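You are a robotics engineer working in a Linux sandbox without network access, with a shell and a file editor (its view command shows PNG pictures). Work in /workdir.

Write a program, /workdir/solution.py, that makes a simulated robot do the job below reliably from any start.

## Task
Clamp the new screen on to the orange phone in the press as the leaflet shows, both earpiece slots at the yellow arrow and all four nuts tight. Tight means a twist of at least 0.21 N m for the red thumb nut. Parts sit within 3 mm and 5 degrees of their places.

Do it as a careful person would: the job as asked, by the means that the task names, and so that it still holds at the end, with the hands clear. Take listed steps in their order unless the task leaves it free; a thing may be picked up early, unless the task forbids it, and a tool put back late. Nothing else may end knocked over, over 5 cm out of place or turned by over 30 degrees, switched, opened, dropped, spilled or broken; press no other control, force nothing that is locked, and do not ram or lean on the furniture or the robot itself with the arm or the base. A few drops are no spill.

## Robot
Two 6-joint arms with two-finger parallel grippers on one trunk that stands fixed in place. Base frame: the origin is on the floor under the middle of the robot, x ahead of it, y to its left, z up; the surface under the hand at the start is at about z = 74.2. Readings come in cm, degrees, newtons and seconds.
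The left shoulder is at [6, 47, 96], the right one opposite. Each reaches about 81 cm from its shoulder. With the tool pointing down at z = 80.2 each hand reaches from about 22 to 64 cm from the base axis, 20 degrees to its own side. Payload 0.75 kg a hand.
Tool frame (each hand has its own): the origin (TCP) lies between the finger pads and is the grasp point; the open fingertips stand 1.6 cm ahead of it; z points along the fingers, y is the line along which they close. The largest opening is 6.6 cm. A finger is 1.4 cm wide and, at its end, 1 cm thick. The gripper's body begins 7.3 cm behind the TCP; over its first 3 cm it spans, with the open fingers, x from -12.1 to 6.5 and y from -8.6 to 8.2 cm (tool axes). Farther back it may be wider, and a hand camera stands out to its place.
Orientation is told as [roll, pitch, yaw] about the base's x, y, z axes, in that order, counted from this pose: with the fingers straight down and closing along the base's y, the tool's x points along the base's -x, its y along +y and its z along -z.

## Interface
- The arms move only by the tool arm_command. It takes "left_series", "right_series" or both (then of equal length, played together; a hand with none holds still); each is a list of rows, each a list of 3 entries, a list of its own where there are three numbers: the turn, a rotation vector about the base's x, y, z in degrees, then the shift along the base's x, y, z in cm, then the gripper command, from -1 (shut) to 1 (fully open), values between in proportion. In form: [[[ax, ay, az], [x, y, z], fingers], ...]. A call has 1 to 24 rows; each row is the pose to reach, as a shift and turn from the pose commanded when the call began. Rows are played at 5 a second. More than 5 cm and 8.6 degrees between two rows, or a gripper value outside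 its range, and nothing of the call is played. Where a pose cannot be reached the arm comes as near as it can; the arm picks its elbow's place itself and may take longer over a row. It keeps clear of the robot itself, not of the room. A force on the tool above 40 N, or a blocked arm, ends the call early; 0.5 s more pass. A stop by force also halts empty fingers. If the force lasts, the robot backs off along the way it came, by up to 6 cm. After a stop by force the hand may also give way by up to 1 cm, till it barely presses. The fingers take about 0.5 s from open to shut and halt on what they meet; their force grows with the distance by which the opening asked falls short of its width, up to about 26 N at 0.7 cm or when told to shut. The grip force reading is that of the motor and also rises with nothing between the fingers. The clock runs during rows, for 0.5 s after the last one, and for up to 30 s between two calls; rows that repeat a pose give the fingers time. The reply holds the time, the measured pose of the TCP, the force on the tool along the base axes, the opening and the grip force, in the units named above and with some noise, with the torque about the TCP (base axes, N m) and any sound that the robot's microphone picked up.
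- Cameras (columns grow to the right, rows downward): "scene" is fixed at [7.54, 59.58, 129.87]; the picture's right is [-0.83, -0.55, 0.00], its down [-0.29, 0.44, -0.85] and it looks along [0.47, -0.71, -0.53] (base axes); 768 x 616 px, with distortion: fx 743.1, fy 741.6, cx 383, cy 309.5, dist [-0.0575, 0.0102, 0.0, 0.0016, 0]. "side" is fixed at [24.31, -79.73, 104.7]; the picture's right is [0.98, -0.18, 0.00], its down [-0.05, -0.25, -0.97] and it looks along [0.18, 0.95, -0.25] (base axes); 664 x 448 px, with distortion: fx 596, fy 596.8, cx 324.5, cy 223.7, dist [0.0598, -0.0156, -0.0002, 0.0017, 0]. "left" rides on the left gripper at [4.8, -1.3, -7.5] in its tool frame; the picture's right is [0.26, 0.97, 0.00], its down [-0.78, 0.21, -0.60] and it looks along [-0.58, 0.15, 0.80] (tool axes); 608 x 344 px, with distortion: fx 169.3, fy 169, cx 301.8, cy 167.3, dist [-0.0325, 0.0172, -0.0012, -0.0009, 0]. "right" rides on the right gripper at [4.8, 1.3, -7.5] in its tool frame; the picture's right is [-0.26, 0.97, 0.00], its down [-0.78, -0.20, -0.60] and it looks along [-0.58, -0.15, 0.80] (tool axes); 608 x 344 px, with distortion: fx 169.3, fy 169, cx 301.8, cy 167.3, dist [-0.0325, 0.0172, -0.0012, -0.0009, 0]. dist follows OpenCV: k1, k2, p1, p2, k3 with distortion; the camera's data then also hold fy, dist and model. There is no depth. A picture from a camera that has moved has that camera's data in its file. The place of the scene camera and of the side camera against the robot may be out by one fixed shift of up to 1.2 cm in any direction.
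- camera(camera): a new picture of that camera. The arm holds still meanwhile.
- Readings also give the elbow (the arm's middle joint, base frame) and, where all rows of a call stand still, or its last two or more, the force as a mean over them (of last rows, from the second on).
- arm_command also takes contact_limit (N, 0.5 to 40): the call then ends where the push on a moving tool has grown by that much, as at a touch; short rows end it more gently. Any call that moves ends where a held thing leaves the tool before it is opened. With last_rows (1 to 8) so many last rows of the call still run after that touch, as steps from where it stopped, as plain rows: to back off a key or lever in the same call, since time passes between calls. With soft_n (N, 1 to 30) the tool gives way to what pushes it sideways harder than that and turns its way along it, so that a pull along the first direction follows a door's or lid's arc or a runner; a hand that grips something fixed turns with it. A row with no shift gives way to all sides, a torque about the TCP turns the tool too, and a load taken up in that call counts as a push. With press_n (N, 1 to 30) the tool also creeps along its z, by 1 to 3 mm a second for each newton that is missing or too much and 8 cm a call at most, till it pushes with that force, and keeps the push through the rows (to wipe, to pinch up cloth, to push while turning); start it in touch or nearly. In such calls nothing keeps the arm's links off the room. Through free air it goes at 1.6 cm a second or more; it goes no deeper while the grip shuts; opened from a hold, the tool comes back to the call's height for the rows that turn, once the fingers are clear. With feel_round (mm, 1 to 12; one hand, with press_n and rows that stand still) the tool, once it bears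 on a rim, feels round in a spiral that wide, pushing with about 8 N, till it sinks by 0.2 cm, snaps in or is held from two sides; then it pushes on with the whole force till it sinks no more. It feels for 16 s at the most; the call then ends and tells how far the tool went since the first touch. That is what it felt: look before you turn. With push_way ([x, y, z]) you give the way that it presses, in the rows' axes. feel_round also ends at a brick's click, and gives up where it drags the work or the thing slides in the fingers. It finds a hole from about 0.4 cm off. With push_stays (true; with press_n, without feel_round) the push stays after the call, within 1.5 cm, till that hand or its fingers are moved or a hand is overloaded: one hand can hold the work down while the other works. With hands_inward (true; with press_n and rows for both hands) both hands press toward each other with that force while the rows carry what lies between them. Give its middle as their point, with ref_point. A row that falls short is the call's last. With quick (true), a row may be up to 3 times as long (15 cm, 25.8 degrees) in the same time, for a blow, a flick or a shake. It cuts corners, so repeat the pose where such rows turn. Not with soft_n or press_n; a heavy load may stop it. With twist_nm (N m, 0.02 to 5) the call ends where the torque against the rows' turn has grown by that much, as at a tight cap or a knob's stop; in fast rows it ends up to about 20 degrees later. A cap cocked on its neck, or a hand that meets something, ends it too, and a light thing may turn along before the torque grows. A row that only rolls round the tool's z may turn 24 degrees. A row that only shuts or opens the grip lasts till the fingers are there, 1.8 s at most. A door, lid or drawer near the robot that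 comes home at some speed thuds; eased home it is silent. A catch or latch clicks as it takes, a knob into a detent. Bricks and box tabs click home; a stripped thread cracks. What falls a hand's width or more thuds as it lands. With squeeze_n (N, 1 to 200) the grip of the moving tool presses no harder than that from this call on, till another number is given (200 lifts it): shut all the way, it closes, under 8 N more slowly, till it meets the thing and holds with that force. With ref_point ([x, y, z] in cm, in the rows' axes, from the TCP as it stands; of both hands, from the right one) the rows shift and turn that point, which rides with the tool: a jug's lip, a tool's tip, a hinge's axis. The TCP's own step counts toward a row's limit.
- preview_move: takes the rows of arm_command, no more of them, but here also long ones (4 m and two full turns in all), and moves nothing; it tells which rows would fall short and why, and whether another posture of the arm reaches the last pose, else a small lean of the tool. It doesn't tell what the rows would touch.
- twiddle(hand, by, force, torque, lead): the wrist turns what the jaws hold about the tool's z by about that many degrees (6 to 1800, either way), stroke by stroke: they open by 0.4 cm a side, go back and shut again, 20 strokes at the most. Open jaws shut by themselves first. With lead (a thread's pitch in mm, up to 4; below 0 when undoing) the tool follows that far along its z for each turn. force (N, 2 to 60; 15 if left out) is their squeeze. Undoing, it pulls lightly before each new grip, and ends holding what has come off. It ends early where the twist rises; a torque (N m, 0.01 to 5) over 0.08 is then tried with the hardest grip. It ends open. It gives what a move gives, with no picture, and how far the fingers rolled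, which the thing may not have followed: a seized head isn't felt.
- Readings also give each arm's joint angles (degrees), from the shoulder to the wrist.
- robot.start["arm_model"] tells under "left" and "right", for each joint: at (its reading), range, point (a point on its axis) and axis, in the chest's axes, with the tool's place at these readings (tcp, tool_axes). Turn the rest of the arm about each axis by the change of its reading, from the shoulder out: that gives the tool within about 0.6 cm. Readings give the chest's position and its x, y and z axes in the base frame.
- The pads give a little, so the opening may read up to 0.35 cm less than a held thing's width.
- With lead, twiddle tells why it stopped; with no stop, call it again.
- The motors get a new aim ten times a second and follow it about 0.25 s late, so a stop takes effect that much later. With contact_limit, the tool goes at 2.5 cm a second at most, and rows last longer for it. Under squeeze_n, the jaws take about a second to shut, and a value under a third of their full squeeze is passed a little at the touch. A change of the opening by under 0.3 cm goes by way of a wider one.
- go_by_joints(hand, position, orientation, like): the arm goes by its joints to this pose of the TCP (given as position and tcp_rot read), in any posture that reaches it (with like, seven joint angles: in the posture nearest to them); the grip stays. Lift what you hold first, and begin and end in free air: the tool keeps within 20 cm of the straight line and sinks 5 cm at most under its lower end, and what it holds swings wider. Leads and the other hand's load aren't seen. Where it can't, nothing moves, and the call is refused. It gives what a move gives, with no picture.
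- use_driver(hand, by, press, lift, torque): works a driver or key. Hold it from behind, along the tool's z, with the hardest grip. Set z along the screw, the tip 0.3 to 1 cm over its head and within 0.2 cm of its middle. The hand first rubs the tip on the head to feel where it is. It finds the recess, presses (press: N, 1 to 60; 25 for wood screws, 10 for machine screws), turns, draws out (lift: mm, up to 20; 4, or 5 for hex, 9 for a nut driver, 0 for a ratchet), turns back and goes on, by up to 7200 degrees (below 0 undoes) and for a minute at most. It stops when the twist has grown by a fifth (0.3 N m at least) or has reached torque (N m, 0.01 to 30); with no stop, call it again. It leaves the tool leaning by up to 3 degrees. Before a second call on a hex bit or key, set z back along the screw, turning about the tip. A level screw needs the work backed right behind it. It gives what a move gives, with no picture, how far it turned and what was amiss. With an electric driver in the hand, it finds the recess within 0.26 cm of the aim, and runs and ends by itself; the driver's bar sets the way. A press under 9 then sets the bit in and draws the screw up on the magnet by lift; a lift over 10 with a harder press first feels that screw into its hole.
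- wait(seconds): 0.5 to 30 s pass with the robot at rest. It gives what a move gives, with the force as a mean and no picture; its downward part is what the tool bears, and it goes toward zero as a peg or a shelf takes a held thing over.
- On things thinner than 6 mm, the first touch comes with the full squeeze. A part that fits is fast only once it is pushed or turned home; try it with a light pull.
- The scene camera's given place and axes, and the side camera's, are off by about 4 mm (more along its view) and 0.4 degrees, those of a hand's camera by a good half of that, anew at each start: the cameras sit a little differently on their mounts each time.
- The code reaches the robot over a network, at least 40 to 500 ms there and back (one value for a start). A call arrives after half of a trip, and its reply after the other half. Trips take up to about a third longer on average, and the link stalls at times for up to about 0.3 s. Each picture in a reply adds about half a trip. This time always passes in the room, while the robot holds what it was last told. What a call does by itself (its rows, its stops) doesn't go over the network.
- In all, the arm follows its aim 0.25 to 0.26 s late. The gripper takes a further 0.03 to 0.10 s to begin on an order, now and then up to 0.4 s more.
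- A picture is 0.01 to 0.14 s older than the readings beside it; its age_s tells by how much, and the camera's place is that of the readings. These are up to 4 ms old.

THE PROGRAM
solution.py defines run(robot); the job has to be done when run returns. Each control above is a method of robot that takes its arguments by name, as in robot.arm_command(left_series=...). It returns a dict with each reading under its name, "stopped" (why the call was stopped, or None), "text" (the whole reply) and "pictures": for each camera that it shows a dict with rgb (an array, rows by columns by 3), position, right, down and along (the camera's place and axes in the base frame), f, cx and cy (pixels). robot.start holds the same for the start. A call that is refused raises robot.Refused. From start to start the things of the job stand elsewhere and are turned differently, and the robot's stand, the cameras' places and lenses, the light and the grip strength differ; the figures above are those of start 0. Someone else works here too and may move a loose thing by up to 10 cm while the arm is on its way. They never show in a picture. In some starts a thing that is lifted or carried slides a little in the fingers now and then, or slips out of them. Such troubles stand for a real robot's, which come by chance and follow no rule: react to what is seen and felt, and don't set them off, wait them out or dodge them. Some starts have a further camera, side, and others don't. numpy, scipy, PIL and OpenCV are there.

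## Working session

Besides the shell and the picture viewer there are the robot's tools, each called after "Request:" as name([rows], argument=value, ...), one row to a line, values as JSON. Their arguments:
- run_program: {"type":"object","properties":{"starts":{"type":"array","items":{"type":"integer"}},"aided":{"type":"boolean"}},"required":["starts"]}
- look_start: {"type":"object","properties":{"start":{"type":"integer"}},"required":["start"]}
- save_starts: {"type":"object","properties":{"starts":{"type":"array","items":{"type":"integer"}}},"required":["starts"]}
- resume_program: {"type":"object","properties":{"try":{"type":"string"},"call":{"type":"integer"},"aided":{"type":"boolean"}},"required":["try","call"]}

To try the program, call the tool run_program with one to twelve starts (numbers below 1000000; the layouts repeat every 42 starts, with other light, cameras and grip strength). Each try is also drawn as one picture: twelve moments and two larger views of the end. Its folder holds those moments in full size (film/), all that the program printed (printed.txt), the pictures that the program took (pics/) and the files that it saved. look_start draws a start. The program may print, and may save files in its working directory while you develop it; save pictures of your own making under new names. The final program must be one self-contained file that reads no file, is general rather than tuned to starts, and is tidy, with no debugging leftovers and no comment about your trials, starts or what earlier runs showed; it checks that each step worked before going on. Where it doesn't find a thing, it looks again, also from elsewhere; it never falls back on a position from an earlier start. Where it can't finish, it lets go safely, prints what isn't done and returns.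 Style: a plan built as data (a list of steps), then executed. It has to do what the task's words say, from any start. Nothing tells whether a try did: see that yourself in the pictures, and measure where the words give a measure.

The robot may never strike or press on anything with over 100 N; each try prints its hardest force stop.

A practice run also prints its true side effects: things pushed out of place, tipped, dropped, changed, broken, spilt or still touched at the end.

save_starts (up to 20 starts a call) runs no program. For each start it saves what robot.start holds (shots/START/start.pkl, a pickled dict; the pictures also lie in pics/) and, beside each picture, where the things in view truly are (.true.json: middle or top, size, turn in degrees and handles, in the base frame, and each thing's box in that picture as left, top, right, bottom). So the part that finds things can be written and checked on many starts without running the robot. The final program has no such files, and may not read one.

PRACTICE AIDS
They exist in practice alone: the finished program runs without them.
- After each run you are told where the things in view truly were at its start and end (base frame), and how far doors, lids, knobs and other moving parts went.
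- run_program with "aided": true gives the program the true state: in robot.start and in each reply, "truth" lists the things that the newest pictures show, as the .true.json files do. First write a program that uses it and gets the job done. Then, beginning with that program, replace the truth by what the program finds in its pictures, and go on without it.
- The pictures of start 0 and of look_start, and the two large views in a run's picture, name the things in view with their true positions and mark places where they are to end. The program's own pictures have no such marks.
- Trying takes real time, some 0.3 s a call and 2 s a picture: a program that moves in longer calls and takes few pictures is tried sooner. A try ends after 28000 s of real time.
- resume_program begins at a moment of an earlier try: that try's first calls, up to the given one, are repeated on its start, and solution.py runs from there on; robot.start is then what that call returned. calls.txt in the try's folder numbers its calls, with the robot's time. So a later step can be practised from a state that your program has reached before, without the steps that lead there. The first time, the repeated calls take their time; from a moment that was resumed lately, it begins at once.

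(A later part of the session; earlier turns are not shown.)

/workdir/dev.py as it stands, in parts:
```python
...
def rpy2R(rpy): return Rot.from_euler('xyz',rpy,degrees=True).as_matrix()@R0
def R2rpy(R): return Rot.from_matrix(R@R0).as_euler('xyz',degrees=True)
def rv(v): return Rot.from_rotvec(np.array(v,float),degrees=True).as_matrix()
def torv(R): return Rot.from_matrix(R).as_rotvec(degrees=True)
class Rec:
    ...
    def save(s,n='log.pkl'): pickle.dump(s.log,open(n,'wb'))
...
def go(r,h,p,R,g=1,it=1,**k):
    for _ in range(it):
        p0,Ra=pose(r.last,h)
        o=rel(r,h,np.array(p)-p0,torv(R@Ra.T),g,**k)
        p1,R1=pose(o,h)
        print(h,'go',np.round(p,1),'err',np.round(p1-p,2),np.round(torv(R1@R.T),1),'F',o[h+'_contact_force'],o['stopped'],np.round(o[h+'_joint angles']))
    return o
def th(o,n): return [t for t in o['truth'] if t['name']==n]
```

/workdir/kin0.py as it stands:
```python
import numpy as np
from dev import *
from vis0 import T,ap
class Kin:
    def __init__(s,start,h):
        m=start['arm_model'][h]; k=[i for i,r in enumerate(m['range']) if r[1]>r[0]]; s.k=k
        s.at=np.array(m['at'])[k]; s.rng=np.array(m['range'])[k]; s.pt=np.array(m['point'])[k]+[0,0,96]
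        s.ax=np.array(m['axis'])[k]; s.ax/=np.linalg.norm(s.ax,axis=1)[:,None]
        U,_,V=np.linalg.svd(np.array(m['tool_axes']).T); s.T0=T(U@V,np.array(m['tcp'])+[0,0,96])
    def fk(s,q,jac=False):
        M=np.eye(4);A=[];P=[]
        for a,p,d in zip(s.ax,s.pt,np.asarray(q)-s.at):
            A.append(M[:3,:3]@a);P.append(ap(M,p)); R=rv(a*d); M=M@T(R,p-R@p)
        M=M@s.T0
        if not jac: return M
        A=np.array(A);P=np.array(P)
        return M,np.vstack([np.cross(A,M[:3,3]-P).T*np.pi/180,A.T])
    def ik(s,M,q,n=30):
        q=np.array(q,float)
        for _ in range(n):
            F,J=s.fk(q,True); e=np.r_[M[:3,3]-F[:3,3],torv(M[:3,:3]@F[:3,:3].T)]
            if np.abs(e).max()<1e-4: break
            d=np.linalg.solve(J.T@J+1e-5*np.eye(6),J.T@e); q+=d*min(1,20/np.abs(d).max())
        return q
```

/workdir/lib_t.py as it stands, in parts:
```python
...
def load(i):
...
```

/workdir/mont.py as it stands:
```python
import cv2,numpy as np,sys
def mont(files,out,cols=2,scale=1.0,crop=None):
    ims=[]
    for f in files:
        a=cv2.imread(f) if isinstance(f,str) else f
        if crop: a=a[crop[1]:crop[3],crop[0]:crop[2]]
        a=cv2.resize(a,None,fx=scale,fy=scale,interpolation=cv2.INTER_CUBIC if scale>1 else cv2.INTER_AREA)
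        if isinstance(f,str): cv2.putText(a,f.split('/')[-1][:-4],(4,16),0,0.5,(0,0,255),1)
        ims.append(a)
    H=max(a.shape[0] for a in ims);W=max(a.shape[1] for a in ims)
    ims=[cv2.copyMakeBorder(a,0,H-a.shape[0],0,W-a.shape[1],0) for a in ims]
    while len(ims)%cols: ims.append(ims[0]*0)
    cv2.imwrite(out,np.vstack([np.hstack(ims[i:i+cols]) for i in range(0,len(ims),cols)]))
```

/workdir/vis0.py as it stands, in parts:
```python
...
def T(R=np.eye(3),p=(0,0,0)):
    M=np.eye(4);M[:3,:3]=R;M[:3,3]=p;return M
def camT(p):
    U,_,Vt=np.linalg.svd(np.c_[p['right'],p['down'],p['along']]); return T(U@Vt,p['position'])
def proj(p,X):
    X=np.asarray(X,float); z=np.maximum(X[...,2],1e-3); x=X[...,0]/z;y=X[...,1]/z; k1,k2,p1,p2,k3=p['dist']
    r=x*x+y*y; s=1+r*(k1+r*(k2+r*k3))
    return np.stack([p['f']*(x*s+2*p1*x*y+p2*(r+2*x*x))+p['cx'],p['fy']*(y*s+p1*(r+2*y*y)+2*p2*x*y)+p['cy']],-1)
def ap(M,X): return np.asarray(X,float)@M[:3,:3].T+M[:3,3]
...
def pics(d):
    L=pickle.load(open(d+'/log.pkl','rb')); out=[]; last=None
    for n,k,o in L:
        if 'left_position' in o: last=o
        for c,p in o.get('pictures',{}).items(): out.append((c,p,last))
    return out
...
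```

Request:
run_program(starts=[2,13], aided=true)

```text
start 2: the program ran to its end; ended at 239 s after 189 calls; force stops 2, the hardest at 40 N; side effects: none; picture: runs/006_start2/film.png
truly, at the start (base frame, cm): screen press middle [38.7, -0.6, 76.5], turned -90.0 degrees; orange phone middle [39.9, 15.2, 74.6], turned 175.0 degrees; new phone screen middle [57.5, 17.3, 75.6], turned 67.0 degrees; clear press plate middle [55.5, -7.5, 76.0], turned -104.0 degrees; red thumb nut middle [34.5, -13.2, 75.0], turned -44.0 degrees; red thumb nut middle [41.0, -25.7, 75.0], turned 171.0 degrees; red thumb nut middle [44.5, -15.0, 75.0], turned 139.0 degrees; red thumb nut middle [50.6, -24.3, 75.0], turned 116.0 degrees; screen rest middle [57.5, 17.3, 74.8], turned -113.0 degrees; new port board middle [39.0, 42.0, 75.6], turned 0.0 degrees; board rest middle [39.0, 42.0, 74.8], turned -90.0 degrees
truly, at the end (base frame, cm): screen press middle [39.2, 0.6, 76.5], turned -87.0 degrees; orange phone middle [39.9, 15.2, 74.6], turned 175.0 degrees; new phone screen middle [57.5, 17.3, 75.6], turned 67.0 degrees; clear press plate middle [55.5, -7.5, 76.0], turned -104.0 degrees; red thumb nut middle [34.5, -13.2, 75.0], turned -44.0 degrees; red thumb nut middle [41.0, -25.7, 75.0], turned 171.0 degrees; red thumb nut middle [44.5, -15.0, 75.0], turned 139.0 degrees; red thumb nut middle [50.6, -24.3, 75.0], turned 116.0 degrees; board rest middle [39.0, 42.0, 74.8], turned -90.0 degrees; screen rest middle [57.5, 17.3, 74.8], turned -113.0 degrees; press leaflet middle [74.7, -2.9, 87.3], turned -91.0 degrees; yellow scrap tray middle [55.5, 42.0, 75.1], turned -90.0 degrees; yellow cloth middle [33.2, -54.7, 75.8]; blue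 tray middle [55.5, -55.5, 75.5], turned -90.0 degrees
None [ 55.  39.   0.  73.   1.  46. 130.]
left go [37.4  3.8 89. ] err [ 2.21 -4.61 -0.56] [ 28.6  29.6 162.1] F [-5.6, 6.5, 0.9] None [ 47.  67.   0.  15.  24. 103.  32.]
left go [36.6  4.7 85.9] err [-0.02  0.12 -0.76] [ 1.4  0.4 -0.4] F [9.1, -13.4, -3.8] None [54. 30.  0. 88. -1. 45. 43.]
left go [35.6  1.6 87.8] err [-0.17  0.26  0.2 ] [ 2.8 -0.8  0.8] F [0.2, 1.0, -2.5] None [ 61.  28.   0.  88. -17.  43. 145.]
left go [36.9  1.4 89.8] err [-0.16 -0.07 -1.37] [ 1.3  1.7 -0.9] F [15.1, -22.2, -0.1] None [ 56.  46.   0.  51.   1.  84. -46.]
left go [37.1  1.7 84. ] err [0.17 0.07 1.2 ] [ 0.7 -1.9 -0.2] F [-3.5, 5.5, 0.1] None [56. 46.  0. 58. -2. 75.  1.]
small steps
left go [32 25 98] err [ 0.33 -0.55  1.08] [ 0.8 -1.4 -0.7] F [8.2, -7.3, 0.2] None [ 42.  -1.   0. 105.  -2.  76.  41.]
right go [ 38.7 -12.6  84. ] err [-0.38 -0.53  0.04] [-0.6  0.2 -0.3] F [-7.7, -8.8, 2.5] None [46. 32.  0. 87. -0. 62. 47.]
right go [ 38.7 -12.6  76.3] err [0.32 0.27 0.1 ] [-0.  -0.2 -0.1] F [-2.5, -3.3, 3.6] None [46. 41.  0. 87. -0. 52. 46.]
right go [ 38.7 -12.6  76.3] err [ 0.07  0.02 -0.37] [-0.1 -0.1 -0.1] F [5.0, 5.0, -0.4] None [46. 41.  0. 88. -0. 51. 46.]
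[38.6, -11.74, 76.09] [-9.4, -9.7, 1.4] None
[{'name': 'screen press', 'centre': [38.7, -0.6, 76.5], 'size': [17.2, 12.0, 4.7], 'yaw': -90.0, 'tilt': 0, 'foot_top_z': [74.2, 78.9]}]
[38.65, -10.83, 76.16] [-9.5, -11.0, 4.1] None
[38.75, -10.82, 76.13] [-15.2, -20.3, 11.5] None
[38.98, -10.86, 76.0] [6.4, 6.1, -1.7] stopped in row 3 (right hand): the force on the tool passed its limit at 40 N (the readings are from after the stop); the commanded pose is now the measured one
[{'name': 'screen press', 'centre': [38.8, -0.4, 76.5], 'size': [17.2, 12.0, 4.7], 'yaw': -90.0, 'tilt': 0, 'foot_top_z': [74.2, 78.9]}]
[39.01, -10.67, 76.11] [-12.6, -16.3, 4.7] None
[39.1, -10.6, 76.12] [-19.4, -26.3, 10.7] None
[39.47, -10.44, 75.95] [1.7, 1.7, -0.1] stopped in row 3 (right hand): the force on the tool passed its limit at 40 N (the readings are from after the stop); the commanded pose is now the measured one
[{'name': 'screen press', 'centre': [38.9, -0.1, 76.5], 'size': [17.2, 12.0, 4.7], 'yaw': -89.0, 'tilt': 0, 'foot_top_z': [74.2, 78.9]}]
[39.53, -10.37, 76.01] [-14.1, -19.8, 4.1] None
[39.79, -10.19, 75.92] [-20.2, -27.7, 11.0] None
[40.39, -9.65, 75.81] [-18.5, -28.2, 9.3] None
[{'name': 'screen press', 'centre': [39.2, 0.6, 76.5], 'size': [17.2, 12.0, 4.7], 'yaw': -87.0, 'tilt': 0, 'foot_top_z': [74.2, 78.9]}]

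start 13: the program ran to its end; ended at 271 s after 190 calls; force stops 3, the hardest at 40 N; side effects: none; picture: runs/006_start13/film.png
truly, at the start (base frame, cm): screen press middle [42.3, 0.9, 76.5], turned -91.0 degrees; orange phone middle [41.3, 23.4, 74.6], turned -122.0 degrees; new phone screen middle [58.4, 21.0, 75.6], turned 98.0 degrees; clear press plate middle [57.0, 0.5, 76.0], turned -85.0 degrees; red thumb nut middle [37.9, -12.8, 75.0], turned 107.0 degrees; red thumb nut middle [35.0, -23.9, 75.0], turned -52.0 degrees; red thumb nut middle [55.0, -18.7, 75.0], turned -122.0 degrees; red thumb nut middle [50.4, -24.9, 75.0], turned -14.0 degrees; screen rest middle [58.4, 21.0, 74.8], turned -82.0 degrees; new port board middle [39.0, 47.0, 75.6], turned 0.0 degrees; yellow cloth middle [33.2, -49.7, 75.8]; board rest middle [39.0, 47.0, 74.8], turned -90.0 degrees
truly, at the end (base frame, cm): screen press middle [42.8, 2.0, 76.5], turned -87.0 degrees; orange phone middle [41.3, 23.4, 74.6], turned -122.0 degrees; new phone screen middle [58.4, 21.0, 75.6], turned 98.0 degrees; clear press plate middle [57.0, 0.5, 76.0], turned -85.0 degrees; red thumb nut middle [37.9, -12.8, 75.0], turned 107.0 degrees; red thumb nut middle [35.0, -23.9, 75.0], turned -52.0 degrees; red thumb nut middle [55.0, -18.7, 75.0], turned -122.0 degrees; red thumb nut middle [50.4, -24.9, 75.0], turned -14.0 degrees; new port board middle [39.0, 47.0, 75.6], turned 0.0 degrees; board rest middle [39.0, 47.0, 74.8], turned -90.0 degrees; press leaflet middle [74.9, 4.0, 87.3], turned -90.0 degrees; screen rest middle [58.4, 21.0, 74.8], turned -82.0 degrees; yellow cloth middle [33.2, -49.7, 75.8]; blue tray middle [55.5, -50.5, 75.5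], turned -90.0 degrees; yellow scrap tray middle [55.5, 47.0, 75.1], turned -90.0 degrees
 now the measured one [49. 59.  0. 48.  6. 70. 88.]
left go [41.   5.3 89. ] err [-0.06 -0.19 -0.84] [ 2.   2.4 -0.7] F [14.2, -16.4, -1.3] None [  49.   42.    0.   59.    4.   77. -134.]
left go [40.1  6.1 85.9] err [-0.08  0.06 -0.95] [1.8 0.3 0.1] F [10.4, -12.9, -3.5] None [51. 33.  0. 85. -2. 47. 45.]
left go [39.   3.  87.8] err [-0.16  0.22 -0.2 ] [ 2.7 -0.5  1. ] F [-1.3, 2.8, -4.9] None [ 57.  30.   0.  86. -17.  43. 144.]
left go [40.5  2.9 89.8] err [-0.1   0.09 -1.47] [ 1.3  1.8 -0.9] F [14.5, -19.3, -0.4] None [ 52.  49.   0.  46.   1.  86. -46.]
left go [40.   3.8 84. ] err [-0.07  0.13  0.26] [ 1.6 -1.1 -0.1] F [12.8, -16.5, -1.2] None [52. 47.  0. 58. -2. 76.  1.]
small steps
left go [32 25 98] err [ 0.51 -0.65  1.04] [ 0.7 -1.4 -1. ] F [7.7, -6.5, 1.1] None [ 41.  -1.   0. 104.  -1.  76.  41.]
right go [ 42.3 -11.1  84. ] err [-0.16 -0.34 -0.11] [-0.1 -0.1 -0. ] F [-9.5, -9.1, 0.9] None [45. 38.  0. 76. -0. 66. 44.]
right go [ 42.3 -11.1  76.3] err [0.12 0.13 0.34] [ 0.   0.1 -0.1] F [-1.3, -1.8, 3.5] None [45. 46.  0. 76.  0. 58. 45.]
right go [ 42.3 -11.1  76.3] err [0.02 0.09 0.02] [0.1 0.  0. ] F [1.2, 1.5, 3.6] None [45. 46.  0. 76.  0. 58. 45.]
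[42.1, -10.2, 76.0] [-9.3, -9.5, 2.1] None
[{'name': 'screen press', 'centre': [42.3, 0.9, 76.5], 'size': [17.2, 12.0, 4.7], 'yaw': -91.0, 'tilt': 0, 'foot_top_z': [74.2, 78.9]}]
[42.14, -9.15, 76.0] [-9.0, -10.3, 3.4] None
[42.33, -8.87, 75.98] [-14.0, -16.3, 7.3] None
[42.52, -8.78, 75.87] [-19.7, -25.8, 12.7] None
[{'name': 'screen press', 'centre': [42.3, 1.0, 76.5], 'size': [17.2, 12.0, 4.7], 'yaw': -91.0, 'tilt': 0, 'foot_top_z': [74.2, 78.9]}]
[42.87, -8.76, 75.8] [7.6, 6.3, 1.6] stopped in row 3 (right hand): the force on the tool passed its limit at 40 N (the readings are from after the stop); the commanded pose is now the measured one
[42.94, -8.55, 75.92] [-15.7, -19.4, 5.2] None
[43.21, -8.38, 75.85] [-18.4, -24.8, 9.1] None
[{'name': 'screen press', 'centre': [42.5, 1.4, 76.5], 'size': [17.2, 12.0, 4.7], 'yaw': -90.0, 'tilt': 0, 'foot_top_z': [74.2, 78.9]}]
[43.68, -8.1, 75.86] [11.8, 11.6, 1.8] stopped in row 2 (right hand): the force on the tool passed its limit at 40 N (the readings are from after the stop); the commanded pose is now the measured one
[43.72, -8.02, 75.93] [-17.1, -20.1, 5.0] None
[44.12, -7.76, 75.89] [-19.6, -25.7, 7.6] None
[{'name': 'screen press', 'centre': [42.8, 2.0, 76.5], 'size': [17.2, 12.0, 4.7], 'yaw': -87.0, 'tilt': 0, 'foot_top_z': [74.2, 78.9]}]
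```

```bash
cd /workdir; cat > m2.py <<'E'
from vis0 import *
from mont import *
P=pics('runs/005_start0')
ims=[]
for i,h in((17,'right'),(19,'left'),(26,'left'),(22,'left')):
    c,p,o=P[i]; Tt=T(rpy2R(o[h+'_tcp_rot']),o[h+'_position']); Tct=np.linalg.inv(camT(p))@Tt
    print(h,np.linalg.inv(Tct)[:3].round(3).tolist(),o[h+'_width'])
    a=cv2.resize((255*(p['rgb'][...,::-1]/255.)**0.6).astype(np.uint8),None,fx=1.6,fy=1.6,interpolation=cv2.INTER_CUBIC); w=o[h+'_width']/2
    for s in(1,-1):
        for x,y,z in[(0.7,0,1.6),(-0.7,0,1.6),(0.7,1,1.6),(0.7,0,0),(-0.7,0,0),(2,0,-3),(-2,0,-3),(2,2,-3),(2,0,-5),(-2,0,-5)]:
            u=(proj(p,ap(Tct,[x,s*(w+y),z]))+.5)*1.6-.5; cv2.circle(a,tuple(u.round().astype(int)),2,(0,255,0) if y==0 else (0,0,255),-1)
    ims.append(a)
mont(ims,'v/a.png',2)
E
python3 m2.py
cat > m3.py <<'E'
from kin0 import *
import pickle
np.set_printoptions(suppress=True,linewidth=200)
L=pickle.load(open('runs/006_start2/log.pkl','rb'))
for h in('right',):
    K=Kin(L[0][2],h); o=L[0][2]; C=T(rpy2R(o[h+'_tcp_rot']),o[h+'_position']); qc=K.at.copy()
    for n,k,o in L[1:]:
        if n not in('arm_command','wait'): continue
        if n=='arm_command':
            if h+'_series' not in k: continue
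            row=k[h+'_series'][-1]; C=T(rv(row[0])@C[:3,:3],C[:3,3]+row[1])
        M=T(rpy2R(o[h+'_tcp_rot']),o[h+'_position'])
        qr=np.array(o[h+'_joint angles'])[K.k]; q=K.ik(M,qr); qc=K.ik(C,q)
        F,J=K.fk(q,True); w=np.r_[o[h+'_contact_force'],o[h+'_moment']]; tau=J[:3].T@w[:3]*1.8/np.pi+J[3:].T@w[3:]
        print(n[:4],q.round(2),'c-q',(qc-q).round(2),'tau',tau.round(2),'fk',np.abs(K.fk(qr)[:3,3]-M[:3,3]).max().round(2),(o['stopped'] or '')[:60])
        if o['stopped'] and 'measured one' in o['stopped']: C=M
        if n=='wait': break
E
python3 m3.py | tail -62
```

```text
right [[-0.255, -0.775, -0.578, 4.734], [0.967, -0.204, -0.153, 1.193], [0.001, -0.598, 0.802, -7.492]] 6.63
left [[0.257, -0.775, -0.578, 4.869], [0.966, 0.206, 0.153, -1.285], [0.0, -0.598, 0.802, -7.562]] 6.6
left [[0.256, -0.776, -0.577, 4.708], [0.967, 0.207, 0.151, -1.406], [0.002, -0.596, 0.803, -7.539]] 0.01
left [[0.256, -0.776, -0.577, 4.727], [0.967, 0.205, 0.154, -1.34], [-0.001, -0.597, 0.802, -7.625]] 6.6
arm_ [ 50.21  30.37  79.78  16.94  59.64 -10.11] c-q [ 0.31  0.83 -1.63 -0.52 -0.02  0.3 ] tau [ 0.6   0.65  3.76 -0.29  2.76 -0.02] fk 0.04 
arm_ [ 52.31  44.93  63.02   3.58  62.43 -48.93] c-q [ 0.43  0.29 -0.74 -1.3  -0.79  0.59] tau [0.34 1.71 5.04 0.12 3.41 0.08] fk 0.06 
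arm_ [ 56.61  31.02  91.26 -10.8   39.75   7.37] c-q [ 0.42 -0.79 -0.78 -1.47  0.63  1.63] tau [ 0.06  0.8  -3.67 -0.06 -2.34  0.08] fk 0.05 
arm_ [ 55.47  41.55  63.73  -5.45  57.09 -88.34] c-q [ 0.22 -0.42  0.39 -1.15 -1.84  0.99] tau [ 0.25  0.77  3.11  0.1   2.27 -0.02] fk 0.03 
arm_ [  55.19   29.43   81.4    -7.09   56.79 -127.05] c-q [-0.24 -2.12  1.84 -0.2  -2.75 -0.22] tau [ 0.14  0.04 -4.3  -0.04 -3.36  0.06] fk 0.03 
arm_ [ 58.04  25.01  88.77   0.15  48.81 -40.94] c-q [ 0.43 -1.42  0.52 -1.57 -1.19  1.35] tau [ 0.32  0.36 -3.9  -0.01 -2.61 -0.06] fk 0.04 
arm_ [  55.3    51.11   42.44    6.65   85.57 -127.3 ] c-q [ 0.47 -0.58  0.8  -0.36 -2.06 -2.39] tau [0.86 3.3  5.86 0.17 4.51 0.06] fk 0.04 
arm_ [  50.95   45.72   63.75    9.52   59.89 -137.78] c-q [ 0.27 -1.96  0.59 -0.11 -1.9  -1.74] tau [-0.44 -0.64 -4.96  0.04 -3.76 -0.05] fk 0.05 
arm_ [ 58.8   48.89  52.17 -14.72  75.79 -38.26] c-q [  0.54  13.98 -30.49  -1.44  22.46  31.22] tau [-1.52  5.19  9.56 -0.24  5.88 -0.73] fk 0.03 
arm_ [ 58.79  48.86  52.2  -14.66  75.71 -38.27] c-q [ -9.69  29.58 -59.01  30.86  30.95 117.36] tau [-1.1   4.46  8.73 -0.17  5.42 -0.73] fk 0.04 
arm_ [ 57.34  45.98  62.85  -8.54  59.8  -34.31] c-q [ -9.8    8.84 -16.21  33.15  13.84  98.67] tau [ 0.62 -0.67 -5.33 -0.18 -4.08 -0.06] fk 0.05 
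arm_ [ 59.84  49.64  51.13 -15.2   74.49   5.61] c-q [ -1.05  -9.06  16.68   1.03 -23.92 174.63] tau [-1.    2.45  5.4   0.37  4.   -0.03] fk 0.06 
arm_ [53.57 42.82 60.1  -9.97 72.64 90.86] c-q [  5.44  -0.5   -0.39 -16.7   -1.64 185.16] tau [ 1.27 -1.18 -5.51 -0.04 -4.27 -0.03] fk 0.07 
arm_ [ 60.61  26.02  91.84  -7.01  39.97 100.3 ] c-q [  6.67   1.38  -3.28 -26.06   4.57 199.46] tau [ 0.27  0.47 -3.65  0.03 -2.26  0.05] fk 0.01 
arm_ [ 45.8   31.24  86.22  22.24  47.04 -19.95] c-q [ -1.12  -3.06   9.17  22.48 -16.84 152.72] tau [ 0.7   0.86  3.98 -0.42  2.23 -0.05] fk 0.05 
arm_ [51.32 46.69 57.72  8.82 75.94 83.83] c-q [  5.86  -0.51  -1.19 -15.42  -3.3  184.35] tau [ 0.6   2.04  5.3  -0.26  3.76 -0.05] fk 0.01 
arm_ [54.55 49.02 55.59  1.24 76.83 -0.27] c-q [ -0.87  -9.23  15.94   4.71 -22.57 170.43] tau [-0.28 -0.9  -0.95  0.05 -0.5   0.08] fk 0.07 
arm_ [54.56 49.07 55.44  1.24 77.33 -0.26] c-q [ -0.88  -9.51  15.9    4.68 -22.65 170.47] tau [-0.2   1.24  1.45  0.01  0.59  0.04] fk 0.06 
arm_ [54.54 49.07 55.43  1.23 77.74 -0.26] c-q [ -0.86  -9.74  15.72   4.66 -22.65 170.52] tau [0.07 1.95 1.89 0.08 0.65 0.  ] fk 0.06 
arm_ [54.59 49.1  55.09  1.23 78.35 -0.3 ] c-q [ -0.91 -10.    15.87   4.63 -22.84 170.61] tau [-0.39  2.83  2.93 -0.06  1.2   0.03] fk 0.01 
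arm_ [54.57 49.03 55.    1.23 78.62 -0.32] c-q [ -0.89 -10.15  15.76   4.6  -22.69 170.68] tau [-0.06  2.63  2.43  0.04  0.81  0.02] fk 0.04 
arm_ [54.6  49.05 54.76  1.23 78.93 -0.27] c-q [ -0.93 -10.39  15.79   4.57 -22.58 170.69] tau [0.14 3.22 2.61 0.13 0.69 0.04] fk 0.02 
arm_ [54.6  49.11 54.33  1.22 79.61 -0.26] c-q [ -0.92 -10.65  16.     4.55 -22.82 170.74] tau [-0.12  3.27  1.97  0.08  0.04  0.04] fk 0.03 
arm_ [54.6  49.   54.42  1.23 79.53 -0.26] c-q [ -0.92 -10.33  16.13   4.58 -23.17 170.68] tau [0.08 2.97 1.97 0.12 0.44 0.02] fk 0.02 
arm_ [54.63 49.02 54.31  1.13 79.21 -0.22] c-q [ -0.95 -10.14  16.44   4.71 -23.27 170.59] tau [-0.28  0.07 -1.44  0.04 -1.25  0.07] fk 0.02 
arm_ [54.62 49.   54.37  1.12 78.78 -0.34] c-q [ -0.94  -9.89  16.59   4.74 -23.26 170.65] tau [-0.18 -0.33 -1.41  0.02 -1.    0.04] fk 0.02 
arm_ [54.62 48.99 54.33  1.12 78.53 -0.34] c-q [ -0.94  -9.66  16.83   4.77 -23.44 170.6 ] tau [ 0.24 -0.72 -0.7   0.15 -0.17  0.03] fk 0.05 
arm_ [54.62 48.94 54.49  1.13 78.02 -0.36] c-q [ -0.94  -9.38  16.86   4.79 -23.34 170.57] tau [ 0.12 -1.77 -2.09  0.16 -0.95  0.02] fk 0.01 
arm_ [54.63 48.96 54.54  1.13 77.74 -0.35] c-q [ -0.95  -9.17  16.99   4.82 -23.48 170.51] tau [-0.31 -2.62 -2.81 -0.03 -1.19  0.05] fk 0.02 
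arm_ [54.61 49.4  54.26  1.13 77.79 -0.37] c-q [ -0.92  -9.    16.14   4.78 -23.01 170.6 ] tau [0.28 2.24 5.43 0.15 3.92 0.04] fk 0.03 
arm_ [54.65 50.24 52.68  1.13 78.52 -0.32] c-q [ -0.95  -9.23  16.58   4.75 -23.22 170.62] tau [0.12 3.03 5.84 0.07 4.01 0.  ] fk 0.01 
arm_ [54.64 51.11 51.09  1.12 79.24 -0.31] c-q [ -0.94  -9.47  17.     4.71 -23.41 170.69] tau [-0.09  2.02  5.22 -0.02  4.    0.01] fk 0.05 
arm_ [54.63 52.03 49.26  1.12 80.25 -0.4 ] c-q [ -0.93  -9.75  17.64   4.68 -23.87 170.85] tau [0.29 2.26 5.26 0.09 4.02 0.03] fk 0.06 
arm_ [54.63 52.82 47.74  1.11 80.89 -0.38] c-q [ -0.92  -9.89  17.95   4.64 -23.94 170.91] tau [0.28 3.35 6.03 0.12 4.31 0.03] fk 0.06 
arm_ [54.67 53.84 45.85  1.11 81.75 -0.33] c-q [ -0.95 -10.26  18.6    4.6  -24.23 170.93] tau [-0.14  2.65  5.43 -0.03  4.18  0.02] fk 0.06 
arm_ [54.64 53.87 46.22  1.11 81.55 -0.36] c-q [ -0.93 -10.95  19.47   4.64 -24.61 170.89] tau [-0.41 -2.31 -3.59 -0.03 -2.37 -0.01] fk 0.04 
arm_ [54.65 53.86 47.58  1.11 81.01 -0.36] c-q [ -0.95 -11.58  19.33   4.68 -24.63 170.81] tau [-0.35 -2.21 -5.24 -0.03 -4.13  0.02] fk 0.04 
arm_ [54.63 53.18 49.8   1.11 79.96 -0.4 ] c-q [ -0.93 -11.54  18.29   4.72 -24.13 170.78] tau [-0.19 -1.1  -5.91  0.05 -5.28  0.03] fk 0.04 
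arm_ [54.65 52.22 51.65  1.12 78.98 -0.3 ] c-q [ -0.96 -11.21  17.61   4.75 -23.68 170.61] tau [ 0.   -1.28 -5.73  0.14 -4.87  0.05] fk 0.06 
arm_ [54.66 51.22 53.58  1.13 78.04 -0.31] c-q [ -0.98 -10.82  16.82   4.78 -23.27 170.54] tau [-0.23 -0.81 -5.74  0.   -4.99 -0.02] fk 0.08 
arm_ [54.65 50.51 54.8   1.13 77.54 -0.34] c-q [ -0.97 -10.72  16.73   4.82 -23.28 170.49] tau [-0.31 -1.03 -5.53 -0.02 -4.6   0.01] fk 0.04 
arm_ [54.85 50.44 54.9   1.13 77.41 -0.34] c-q [ -0.83 -10.66  16.65   4.72 -23.19 170.87] tau [ 0.24  1.05 -1.5   0.11 -2.02  0.01] fk 0.05 
arm_ [55.15 50.39 54.95  1.14 77.4  -0.04] c-q [ -0.81 -10.62  16.61   4.61 -23.22 170.95] tau [-0.34  0.63 -2.03 -0.06 -2.28 -0.01] fk 0.03 
arm_ [55.43 50.39 54.91  1.16 77.43  0.33] c-q [ -0.75 -10.62  16.66   4.49 -23.28 170.96] tau [-0.18 -1.48 -5.7   0.   -4.53 -0.03] fk 0.05 
arm_ [55.81 50.31 55.11  1.18 77.31  0.61] c-q [ -0.8  -10.54  16.46   4.37 -23.19 171.06] tau [-0.39 -0.92 -5.19 -0.03 -4.34 -0.02] fk 0.04 
arm_ [56.17 50.19 55.28  1.09 77.16  0.99] c-q [ -0.83 -10.41  16.28   4.35 -23.06 171.07] tau [-0.21  1.21 -1.18 -0.04 -1.75 -0.02] fk 0.03 
arm_ [56.34 50.19 55.21  1.1  77.22  1.15] c-q [ -0.66 -10.41  16.34   4.24 -23.15 171.28] tau [-0.7  -0.65 -3.42 -0.22 -2.87 -0.04] fk 0.04 
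arm_ [56.39 50.2  55.13  1.1  77.28  1.21] c-q [ -1.05 -10.42  16.43   4.35 -23.19 170.84] tau [ 0.31  0.78 -1.94  0.13 -2.24  0.01] fk 0.02 
arm_ [56.16 50.21 55.1   1.09 77.31  0.98] c-q [ -1.15 -10.44  16.47   4.46 -23.19 170.69] tau [ 0.11  1.24 -1.24  0.09 -1.9   0.  ] fk 0.05 
arm_ [55.71 50.11 55.22  1.17 77.19  0.61] c-q [ -1.03 -10.34  16.35   4.48 -23.04 170.68] tau [ 0.42 -0.06 -3.54  0.21 -3.35  0.01] fk 0.03 
arm_ [55.48 50.16 55.1   1.16 77.28  0.38] c-q [ -1.13 -10.38  16.46   4.59 -23.09 170.53] tau [ 0.68  1.54 -0.51  0.27 -1.4  -0.01] fk 0.04 
arm_ [55.17 50.17 55.03  1.15 77.34  0.08] c-q [ -1.16 -10.39  16.52   4.7  -23.12 170.45] tau [ 0.56 -0.48 -3.91  0.25 -3.41 -0.01] fk 0.03 
arm_ [54.89 50.19 54.98  1.13 77.37 -0.3 ] c-q [ -1.21 -10.4   16.55   4.82 -23.11 170.45] tau [-0.12 -0.36 -3.34  0.01 -3.    0.01] fk 0.03 
arm_ [54.82 50.03 55.17  1.1  77.25 -0.97] c-q [ -1.18 -10.21  16.3    5.01 -22.91 170.5 ] tau [ 0.33  1.74 -0.11  0.   -1.12  0.  ] fk 0.03 
arm_ [54.79 50.03 55.15  1.19 77.28 -1.41] c-q [ -1.2  -10.18  16.26   5.09 -22.86 170.33] tau [ 0.53  0.98 -1.37  0.07 -1.89 -0.03] fk 0.04 
arm_ [54.8  50.03 55.12  1.16 77.33 -2.  ] c-q [ -1.26 -10.15  16.24   5.28 -22.82 170.29] tau [ 0.13  0.55 -1.49 -0.06 -1.79 -0.01] fk 0.06 
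arm_ [54.77 50.01 55.12  1.04 77.35 -2.3 ] c-q [ -1.28 -10.09  16.18   5.56 -22.76 169.97] tau [-0.29 -0.97 -4.05  0.03 -3.23  0.03] fk 0.03 
arm_ [54.77 50.   55.12  1.15 77.36 -2.12] c-q [ -1.23 -10.11  16.24   5.29 -22.86 170.42] tau [-0.46 -0.31 -3.21 -0.26 -2.92 -0.05] fk 0.03 
arm_ [54.78 50.01 55.08  1.18 77.38 -1.52] c-q [ -1.2  -10.16  16.33   5.1  -22.96 170.43] tau [ 0.75  1.93  0.98  0.12 -0.19 -0.06] fk 0.05 
arm_ [54.78 50.02 54.99  1.18 77.45 -1.52] c-q [ -1.15 -10.2   16.48   4.94 -23.11 171.05] tau [ 0.61  2.08  1.14  0.07 -0.13 -0.03] fk 0.03 
arm_ [54.8  49.89 55.17  1.01 77.29 -0.66] c-q [ -1.12 -10.1   16.36   4.94 -23.03 170.82] tau [-0.55 -0.82 -4.   -0.02 -3.23  0.03] fk 0.07 
wait [54.77 49.83 55.15  1.01 77.37 -0.69] c-q [ -1.09 -10.04  16.38   4.94 -23.11 170.85] tau [ 0.19  0.01 -2.66  0.14 -2.42 -0.03] fk 0.02 
```

View /workdir/v/a.png

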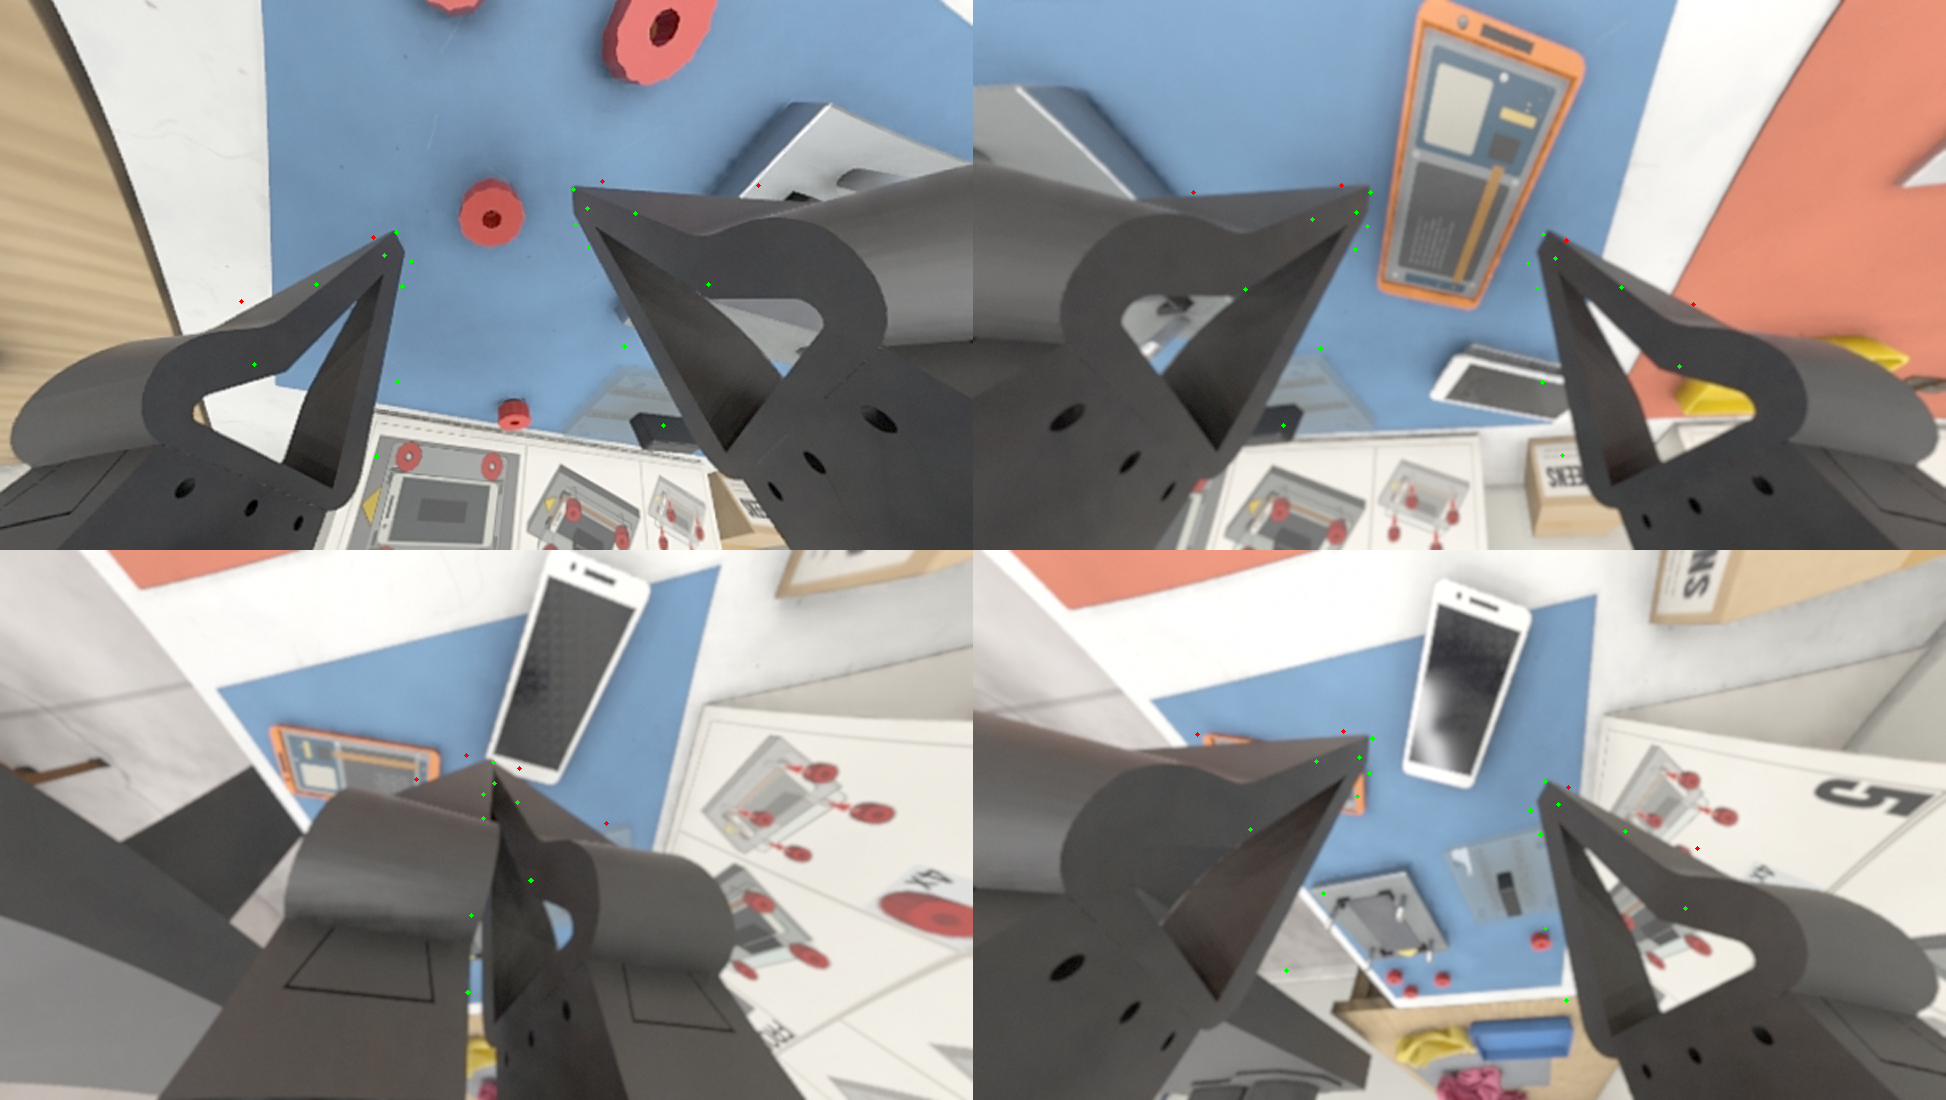

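```bash
cd /workdir; mkdir -p src; cat > src/10_geo.py <<'E'
import cv2
import numpy as np
from scipy.optimize import least_squares
from scipy.spatial import ConvexHull
from scipy.spatial.transform import Rotation

# Lengths are in cm, angles in degrees, forces in N.  A pose is a 4x4 matrix.

# ---------------------------------------------------------------- geometry

UP = np.array([0.0, 0.0, 1.0])
DOWN_TOOL = np.diag([-1.0, 1.0, -1.0])


def turn(vector):
    return cv2.Rodrigues(np.radians(np.asarray(vector, float)))[0]


def turn_vector(matrix):
    return Rotation.from_matrix(matrix).as_rotvec(degrees=True)


def pose(rot=None, at=(0, 0, 0)):
    m = np.eye(4)
    if rot is not None:
        m[:3, :3] = rot
    m[:3, 3] = at
    return m


def flat(x, y, z, yaw):
    return pose(turn([0, 0, yaw]), (x, y, z))


def inv(m):
    return pose(m[:3, :3].T, -m[:3, :3].T @ m[:3, 3])


def carry(m, points):
    return np.asarray(points, float) @ m[:3, :3].T + m[:3, 3]


def nudged(m, step):
    """The pose shifted by step[:3] and turned about its own origin by step[3:] (outer axes)."""
    return pose(turn(step[3:]) @ m[:3, :3], m[:3, 3] + step[:3])


def gap(a, b):
    """The step that nudges pose a to pose b."""
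    return np.r_[b[:3, 3] - a[:3, 3], turn_vector(b[:3, :3] @ a[:3, :3].T)]


def raised(m, height):
    return pose(m[:3, :3], m[:3, 3] + height * UP)


def yaw_of(m):
    return np.degrees(np.arctan2(m[1, 0], m[0, 0]))


def tilt_of(m):
    return np.degrees(np.arccos(min(1.0, abs(m[2, 2]))))


def wrap(angle, period=360.0):
    return (angle + period / 2) % period - period / 2


def unit(v):
    v = np.asarray(v, float)
    return v / np.maximum(np.linalg.norm(v, axis=-1, keepdims=True), 1e-9)


def squared_up(matrix):
    u, _, vt = np.linalg.svd(matrix)
    return u @ vt


def box(x0, x1, y0, y1, radius=0.0):
    """Counter-clockwise outline of a rectangle, with round corners if a radius is given."""
    corners = [(x1, y1, 0), (x0, y1, 90), (x0, y0, 180), (x1, y0, 270)]
    if not radius:
        return np.array([c[:2] for c in corners], float)
    points = []
    for x, y, start in corners:
        middle = np.radians(start + 45)
        centre = np.array([x, y]) - radius * np.sign([np.cos(middle), np.sin(middle)])
        angles = np.radians(start + np.array([0, 30, 60, 90]))
        points += list(centre + radius * np.c_[np.cos(angles), np.sin(angles)])
    return np.array(points)


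def ring(x, y, radius, count=16):
    angles = np.arange(count) * 2 * np.pi / count
    return np.c_[x + radius * np.cos(angles), y + radius * np.sin(angles)]


def prism(outline, bottom, top):
    return np.vstack([np.c_[outline, np.full(len(outline), z)] for z in (bottom, top)])


class Solid:
    """A convex body."""

    def __init__(self, corners):
        self.corners = np.asarray(corners, float)
        self.planes = np.unique(ConvexHull(self.corners).equations.round(5), axis=0)

    def hides(self, eye, points):
        """Which points lie behind the body, seen from the eye (all in the body's frame)."""
        start = self.planes[:, :3] @ eye + self.planes[:, 3]
        rate = (points - eye) @ self.planes[:, :3].T
        at = -start / np.where(np.abs(rate) < 1e-9, 1e-9, rate)
        enter = np.where(rate < 0, at, 0).max(1)
        leave = np.where(rate >= 0, at, 0.995).min(1)
        return enter < np.minimum(leave, 0.995)

    def clearance(self, points):
        return (points @ self.planes[:, :3].T + self.planes[:, 3]).max(1)

E
cat > t_edge.py <<'E'
exec(open('/workdir/src/10_geo.py').read())
from vis0 import proj,camT
GREY=np.array([1,1,1])/3; WARM=np.array([.7,0,-.7]); RED=np.array([1.,0,0])
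def outline_pts(poly,z,w,step=0.3,trim=0.15):
    P=[];N=[]
    for a,b in zip(poly,np.roll(poly,-1,0)):
        L=np.linalg.norm(b-a); d=(b-a)/L; n=max(1,int((L-2*trim)/step))
        for s in ((np.arange(n)+.5)/n*(L-2*trim)+trim if L>3*trim else [L/2]):
            P.append(np.r_[a+d*s,z]);N.append([d[1],-d[0],0])
    return np.array(P),np.array(N),np.tile(w,(len(P),1))
def press(zb=1.7,zp=1.75,a=6.1,b=2.7,ax=7.12,ay=1.6,at=8.58,L=8.6,W=6.0):
    parts=[outline_pts(box(-L,L,-W,W),zb,RED),outline_pts(box(-a,a,-b,b),zp,-GREY),outline_pts(np.array([(at,0),(ax,ay),(ax,-ay)]),zb,WARM,0.2,0.3)]
    return [np.vstack(x) for x in zip(*parts)]
def fingers(w):
    out=[]
    for s in(1,-1):
        for pts in([(0.85,-.1,1.75),(-.45,-.1,1.75),(.85,.4,1.75),(-.45,.4,1.75),(2.2,-.1,-3),(2.2,1.9,-3),(-1.7,-.1,-3),(-1.7,1.9,-3)],
                   [(x,y,z) for x,z in((2.2,-3),(-1.7,-3),(2.9,-4.2),(2.9,-5.2),(2.2,-6.5),(-1.9,-6.5)) for y in(-.1,2.5)]):
            p=np.array(pts,float); p[:,1]=s*(p[:,1]+w/2); out.append(Solid(p))
    return out
MOUNT={h:pose(squared_up(np.array([[-0.2555*s,-0.7755,-0.5775],[0.967,-0.205*s,-0.153*s],[0,-0.5975,0.802]])),[4.8,1.3*s,-7.5]) for h,s in(('right',1),('left',-1))}
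def track(p,h,w,M,model,radii=(20,12,6,3,2,2),dbg=None):
    P,N,Wc=model; img=p['rgb'].astype(np.float32); Tg=np.cross([0,0,1],N); F=fingers(w) if h in MOUNT else []
    for r in radii:
        X=carry(M,P); u=proj(p,X); t=unit(proj(p,carry(M,P+Tg*.02))-u); n=np.c_[t[:,1],-t[:,0]]
        n*=np.sign(((proj(p,carry(M,P+N*.02))-u)*n).sum(1))[:,None]
        ok=(u>3).all(1)&(u<np.array(img.shape[1::-1])-4).all(1)&(X[:,2]>1)
        for f in F: ok&=~f.hides(MOUNT[h][:3,3],carry(MOUNT[h],X))
        s=np.arange(-r-1,r+1.01,.5)
        prof=0
        for o in(-1,0,1):
            g=(u[:,None]+n[:,None]*s[:,None]+t[:,None]*o).astype(np.float32)
            prof=prof+(cv2.remap(img,g[...,0],g[...,1],cv2.INTER_CUBIC,borderMode=cv2.BORDER_REPLICATE)*Wc[:,None]).sum(2)/3
        d=prof[:,:-4]-prof[:,4:]; ss=s[2:-2]
        k=np.argmax(np.minimum(d,60+0.2*d)*np.exp(-.5*(ss/(r*1.2))**2),1).clip(1,len(ss)-2); i=np.arange(len(k))
        for _ in range(2): k=(k+np.argmax(np.c_[d[i,k-1],d[i,k],d[i,k+1]],1)-1).clip(1,len(ss)-2)
        a,b,c=d[i,k-1],d[i,k],d[i,k+1]; off=ss[k]+.5*np.clip(.5*(a-c)/np.minimum(a-2*b+c,-1e-6),-1,1)
        ok&=b>8
        tg=u+n*off[:,None]
        f=lambda v:((proj(p,carry(nudged(M,v),P[ok]))-tg[ok])*n[ok]).sum(1)
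        sol=least_squares(f,np.zeros(6),loss='cauchy',f_scale=max(.3,r/6)); M=nudged(M,sol.x)
    return M,sol.fun,ok,tg,n
E
cat > solution.py <<'E'
import sys,os
sys.path.insert(0,'/workdir')
from dev import *
from kin0 import Kin,T
def run(robot):
    r=Rec(robot)
    try: main(r)
    finally: r.save()
def main(r):
    c=np.array(th(r.start,'screen press')[0]['centre'])
    for h,sg,rad,tilt in(('right',-1,50,0),('right',-1,58,0),('left',1,56,25)):
        K=Kin(r.start,h)
        sh=np.array([6,47*sg,0]); u=(c-sh)*[1,1,0]; d=np.linalg.norm(u); u/=d; az=np.degrees(np.arctan2(u[1],u[0])); t=np.array([-u[1],u[0],0])
        C=T(rv(-t*tilt)@rpy2R([0,0,az]),sh+u*rad+[0,0,84])
        if h=='left': go(r,'right',[32,-25,98],rpy2R([0,0,0]))
        go(r,h,C[:3,3]+[0,0,3],C[:3,:3])
        o=r.go_by_joints(hand=h,position=list(C[:3,3]),orientation=list(R2rpy(C[:3,:3])))
        q0=K.ik(C,np.array(o[h+'_joint angles'])[K.k]); r.camera(camera=h)
        for j in range(6):
            for a in [.3,.6,.9,1.2,1.5,1.8,'p',1.5,1.2,.9,.6,.3,0,-.3,-.6,-1,-1.4,'p',-1.1,-.8,-.5,-.2,0]:
                if a=='p': r.camera(camera=h); continue
                q=q0.copy(); q[j]+=a; N=K.fk(q)
                row=[list(torv(N[:3,:3]@C[:3,:3].T)),list(N[:3,3]-C[:3,3]),1]; C=N
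                o=r.arm_command(**{h+'_series':[row]*4}); o['qc']=q; o['j']=j; o['h']=h
E
```

```text
(no output)
```

Request:
run_program(starts=[2], aided=true)

```text
start 2: the program ran to its end; ended at 595 s after 424 calls; force stops 0; side effects: none; picture: runs/007_start2/film.png
truly, at the start (base frame, cm): screen press middle [38.7, -0.6, 76.5], turned -90.0 degrees; orange phone middle [39.9, 15.2, 74.6], turned 175.0 degrees; new phone screen middle [57.5, 17.3, 75.6], turned 67.0 degrees; clear press plate middle [55.5, -7.5, 76.0], turned -104.0 degrees; red thumb nut middle [34.5, -13.2, 75.0], turned -44.0 degrees; red thumb nut middle [41.0, -25.7, 75.0], turned 171.0 degrees; red thumb nut middle [44.5, -15.0, 75.0], turned 139.0 degrees; red thumb nut middle [50.6, -24.3, 75.0], turned 116.0 degrees; screen rest middle [57.5, 17.3, 74.8], turned -113.0 degrees; new port board middle [39.0, 42.0, 75.6], turned 0.0 degrees; board rest middle [39.0, 42.0, 74.8], turned -90.0 degrees
truly, at the end (base frame, cm): screen press middle [38.7, -0.6, 76.5], turned -90.0 degrees; orange phone middle [39.9, 15.2, 74.6], turned 175.0 degrees; new phone screen middle [57.5, 17.3, 75.6], turned 67.0 degrees; clear press plate middle [55.5, -7.5, 76.0], turned -104.0 degrees; red thumb nut middle [34.5, -13.2, 75.0], turned -44.0 degrees; red thumb nut middle [41.0, -25.7, 75.0], turned 171.0 degrees; red thumb nut middle [44.5, -15.0, 75.0], turned 139.0 degrees; red thumb nut middle [50.6, -24.3, 75.0], turned 116.0 degrees; screen rest middle [57.5, 17.3, 74.8], turned -113.0 degrees; press leaflet middle [74.7, -2.9, 87.3], turned -91.0 degrees; yellow cloth middle [33.2, -54.7, 75.8]; board rest middle [39.0, 42.0, 74.8], turned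 -90.0 degrees
right go [34.8 -6.1 87. ] err [-0.39 -0.67  0.04] [-0.1  0.7 -0.3] F [-8.9, -9.8, 0.3] None [55. 33.  0. 78.  0. 69. -0.]
right go [39.4  0.4 87. ] err [0.18 0.15 0.36] [ 0.3 -0.1  0.2] F [1.9, 2.5, 2.6] None [55. 56.  0. 36.  0. 89. -0.]
right go [ 32 -25  98] err [0.26 0.57 0.43] [-0.6 -0.9  0.3] F [7.5, 7.0, 0.0] None [ 41.  -1.   0. 106.  -1.  75.  41.]
left go [37.7  0.8 87. ] err [0.   0.06 0.26] [-0.4  0.7 -0.5] F [1.2, -1.5, 4.2] None [55. 31.  0. 85.  2. 39. -2.]
```

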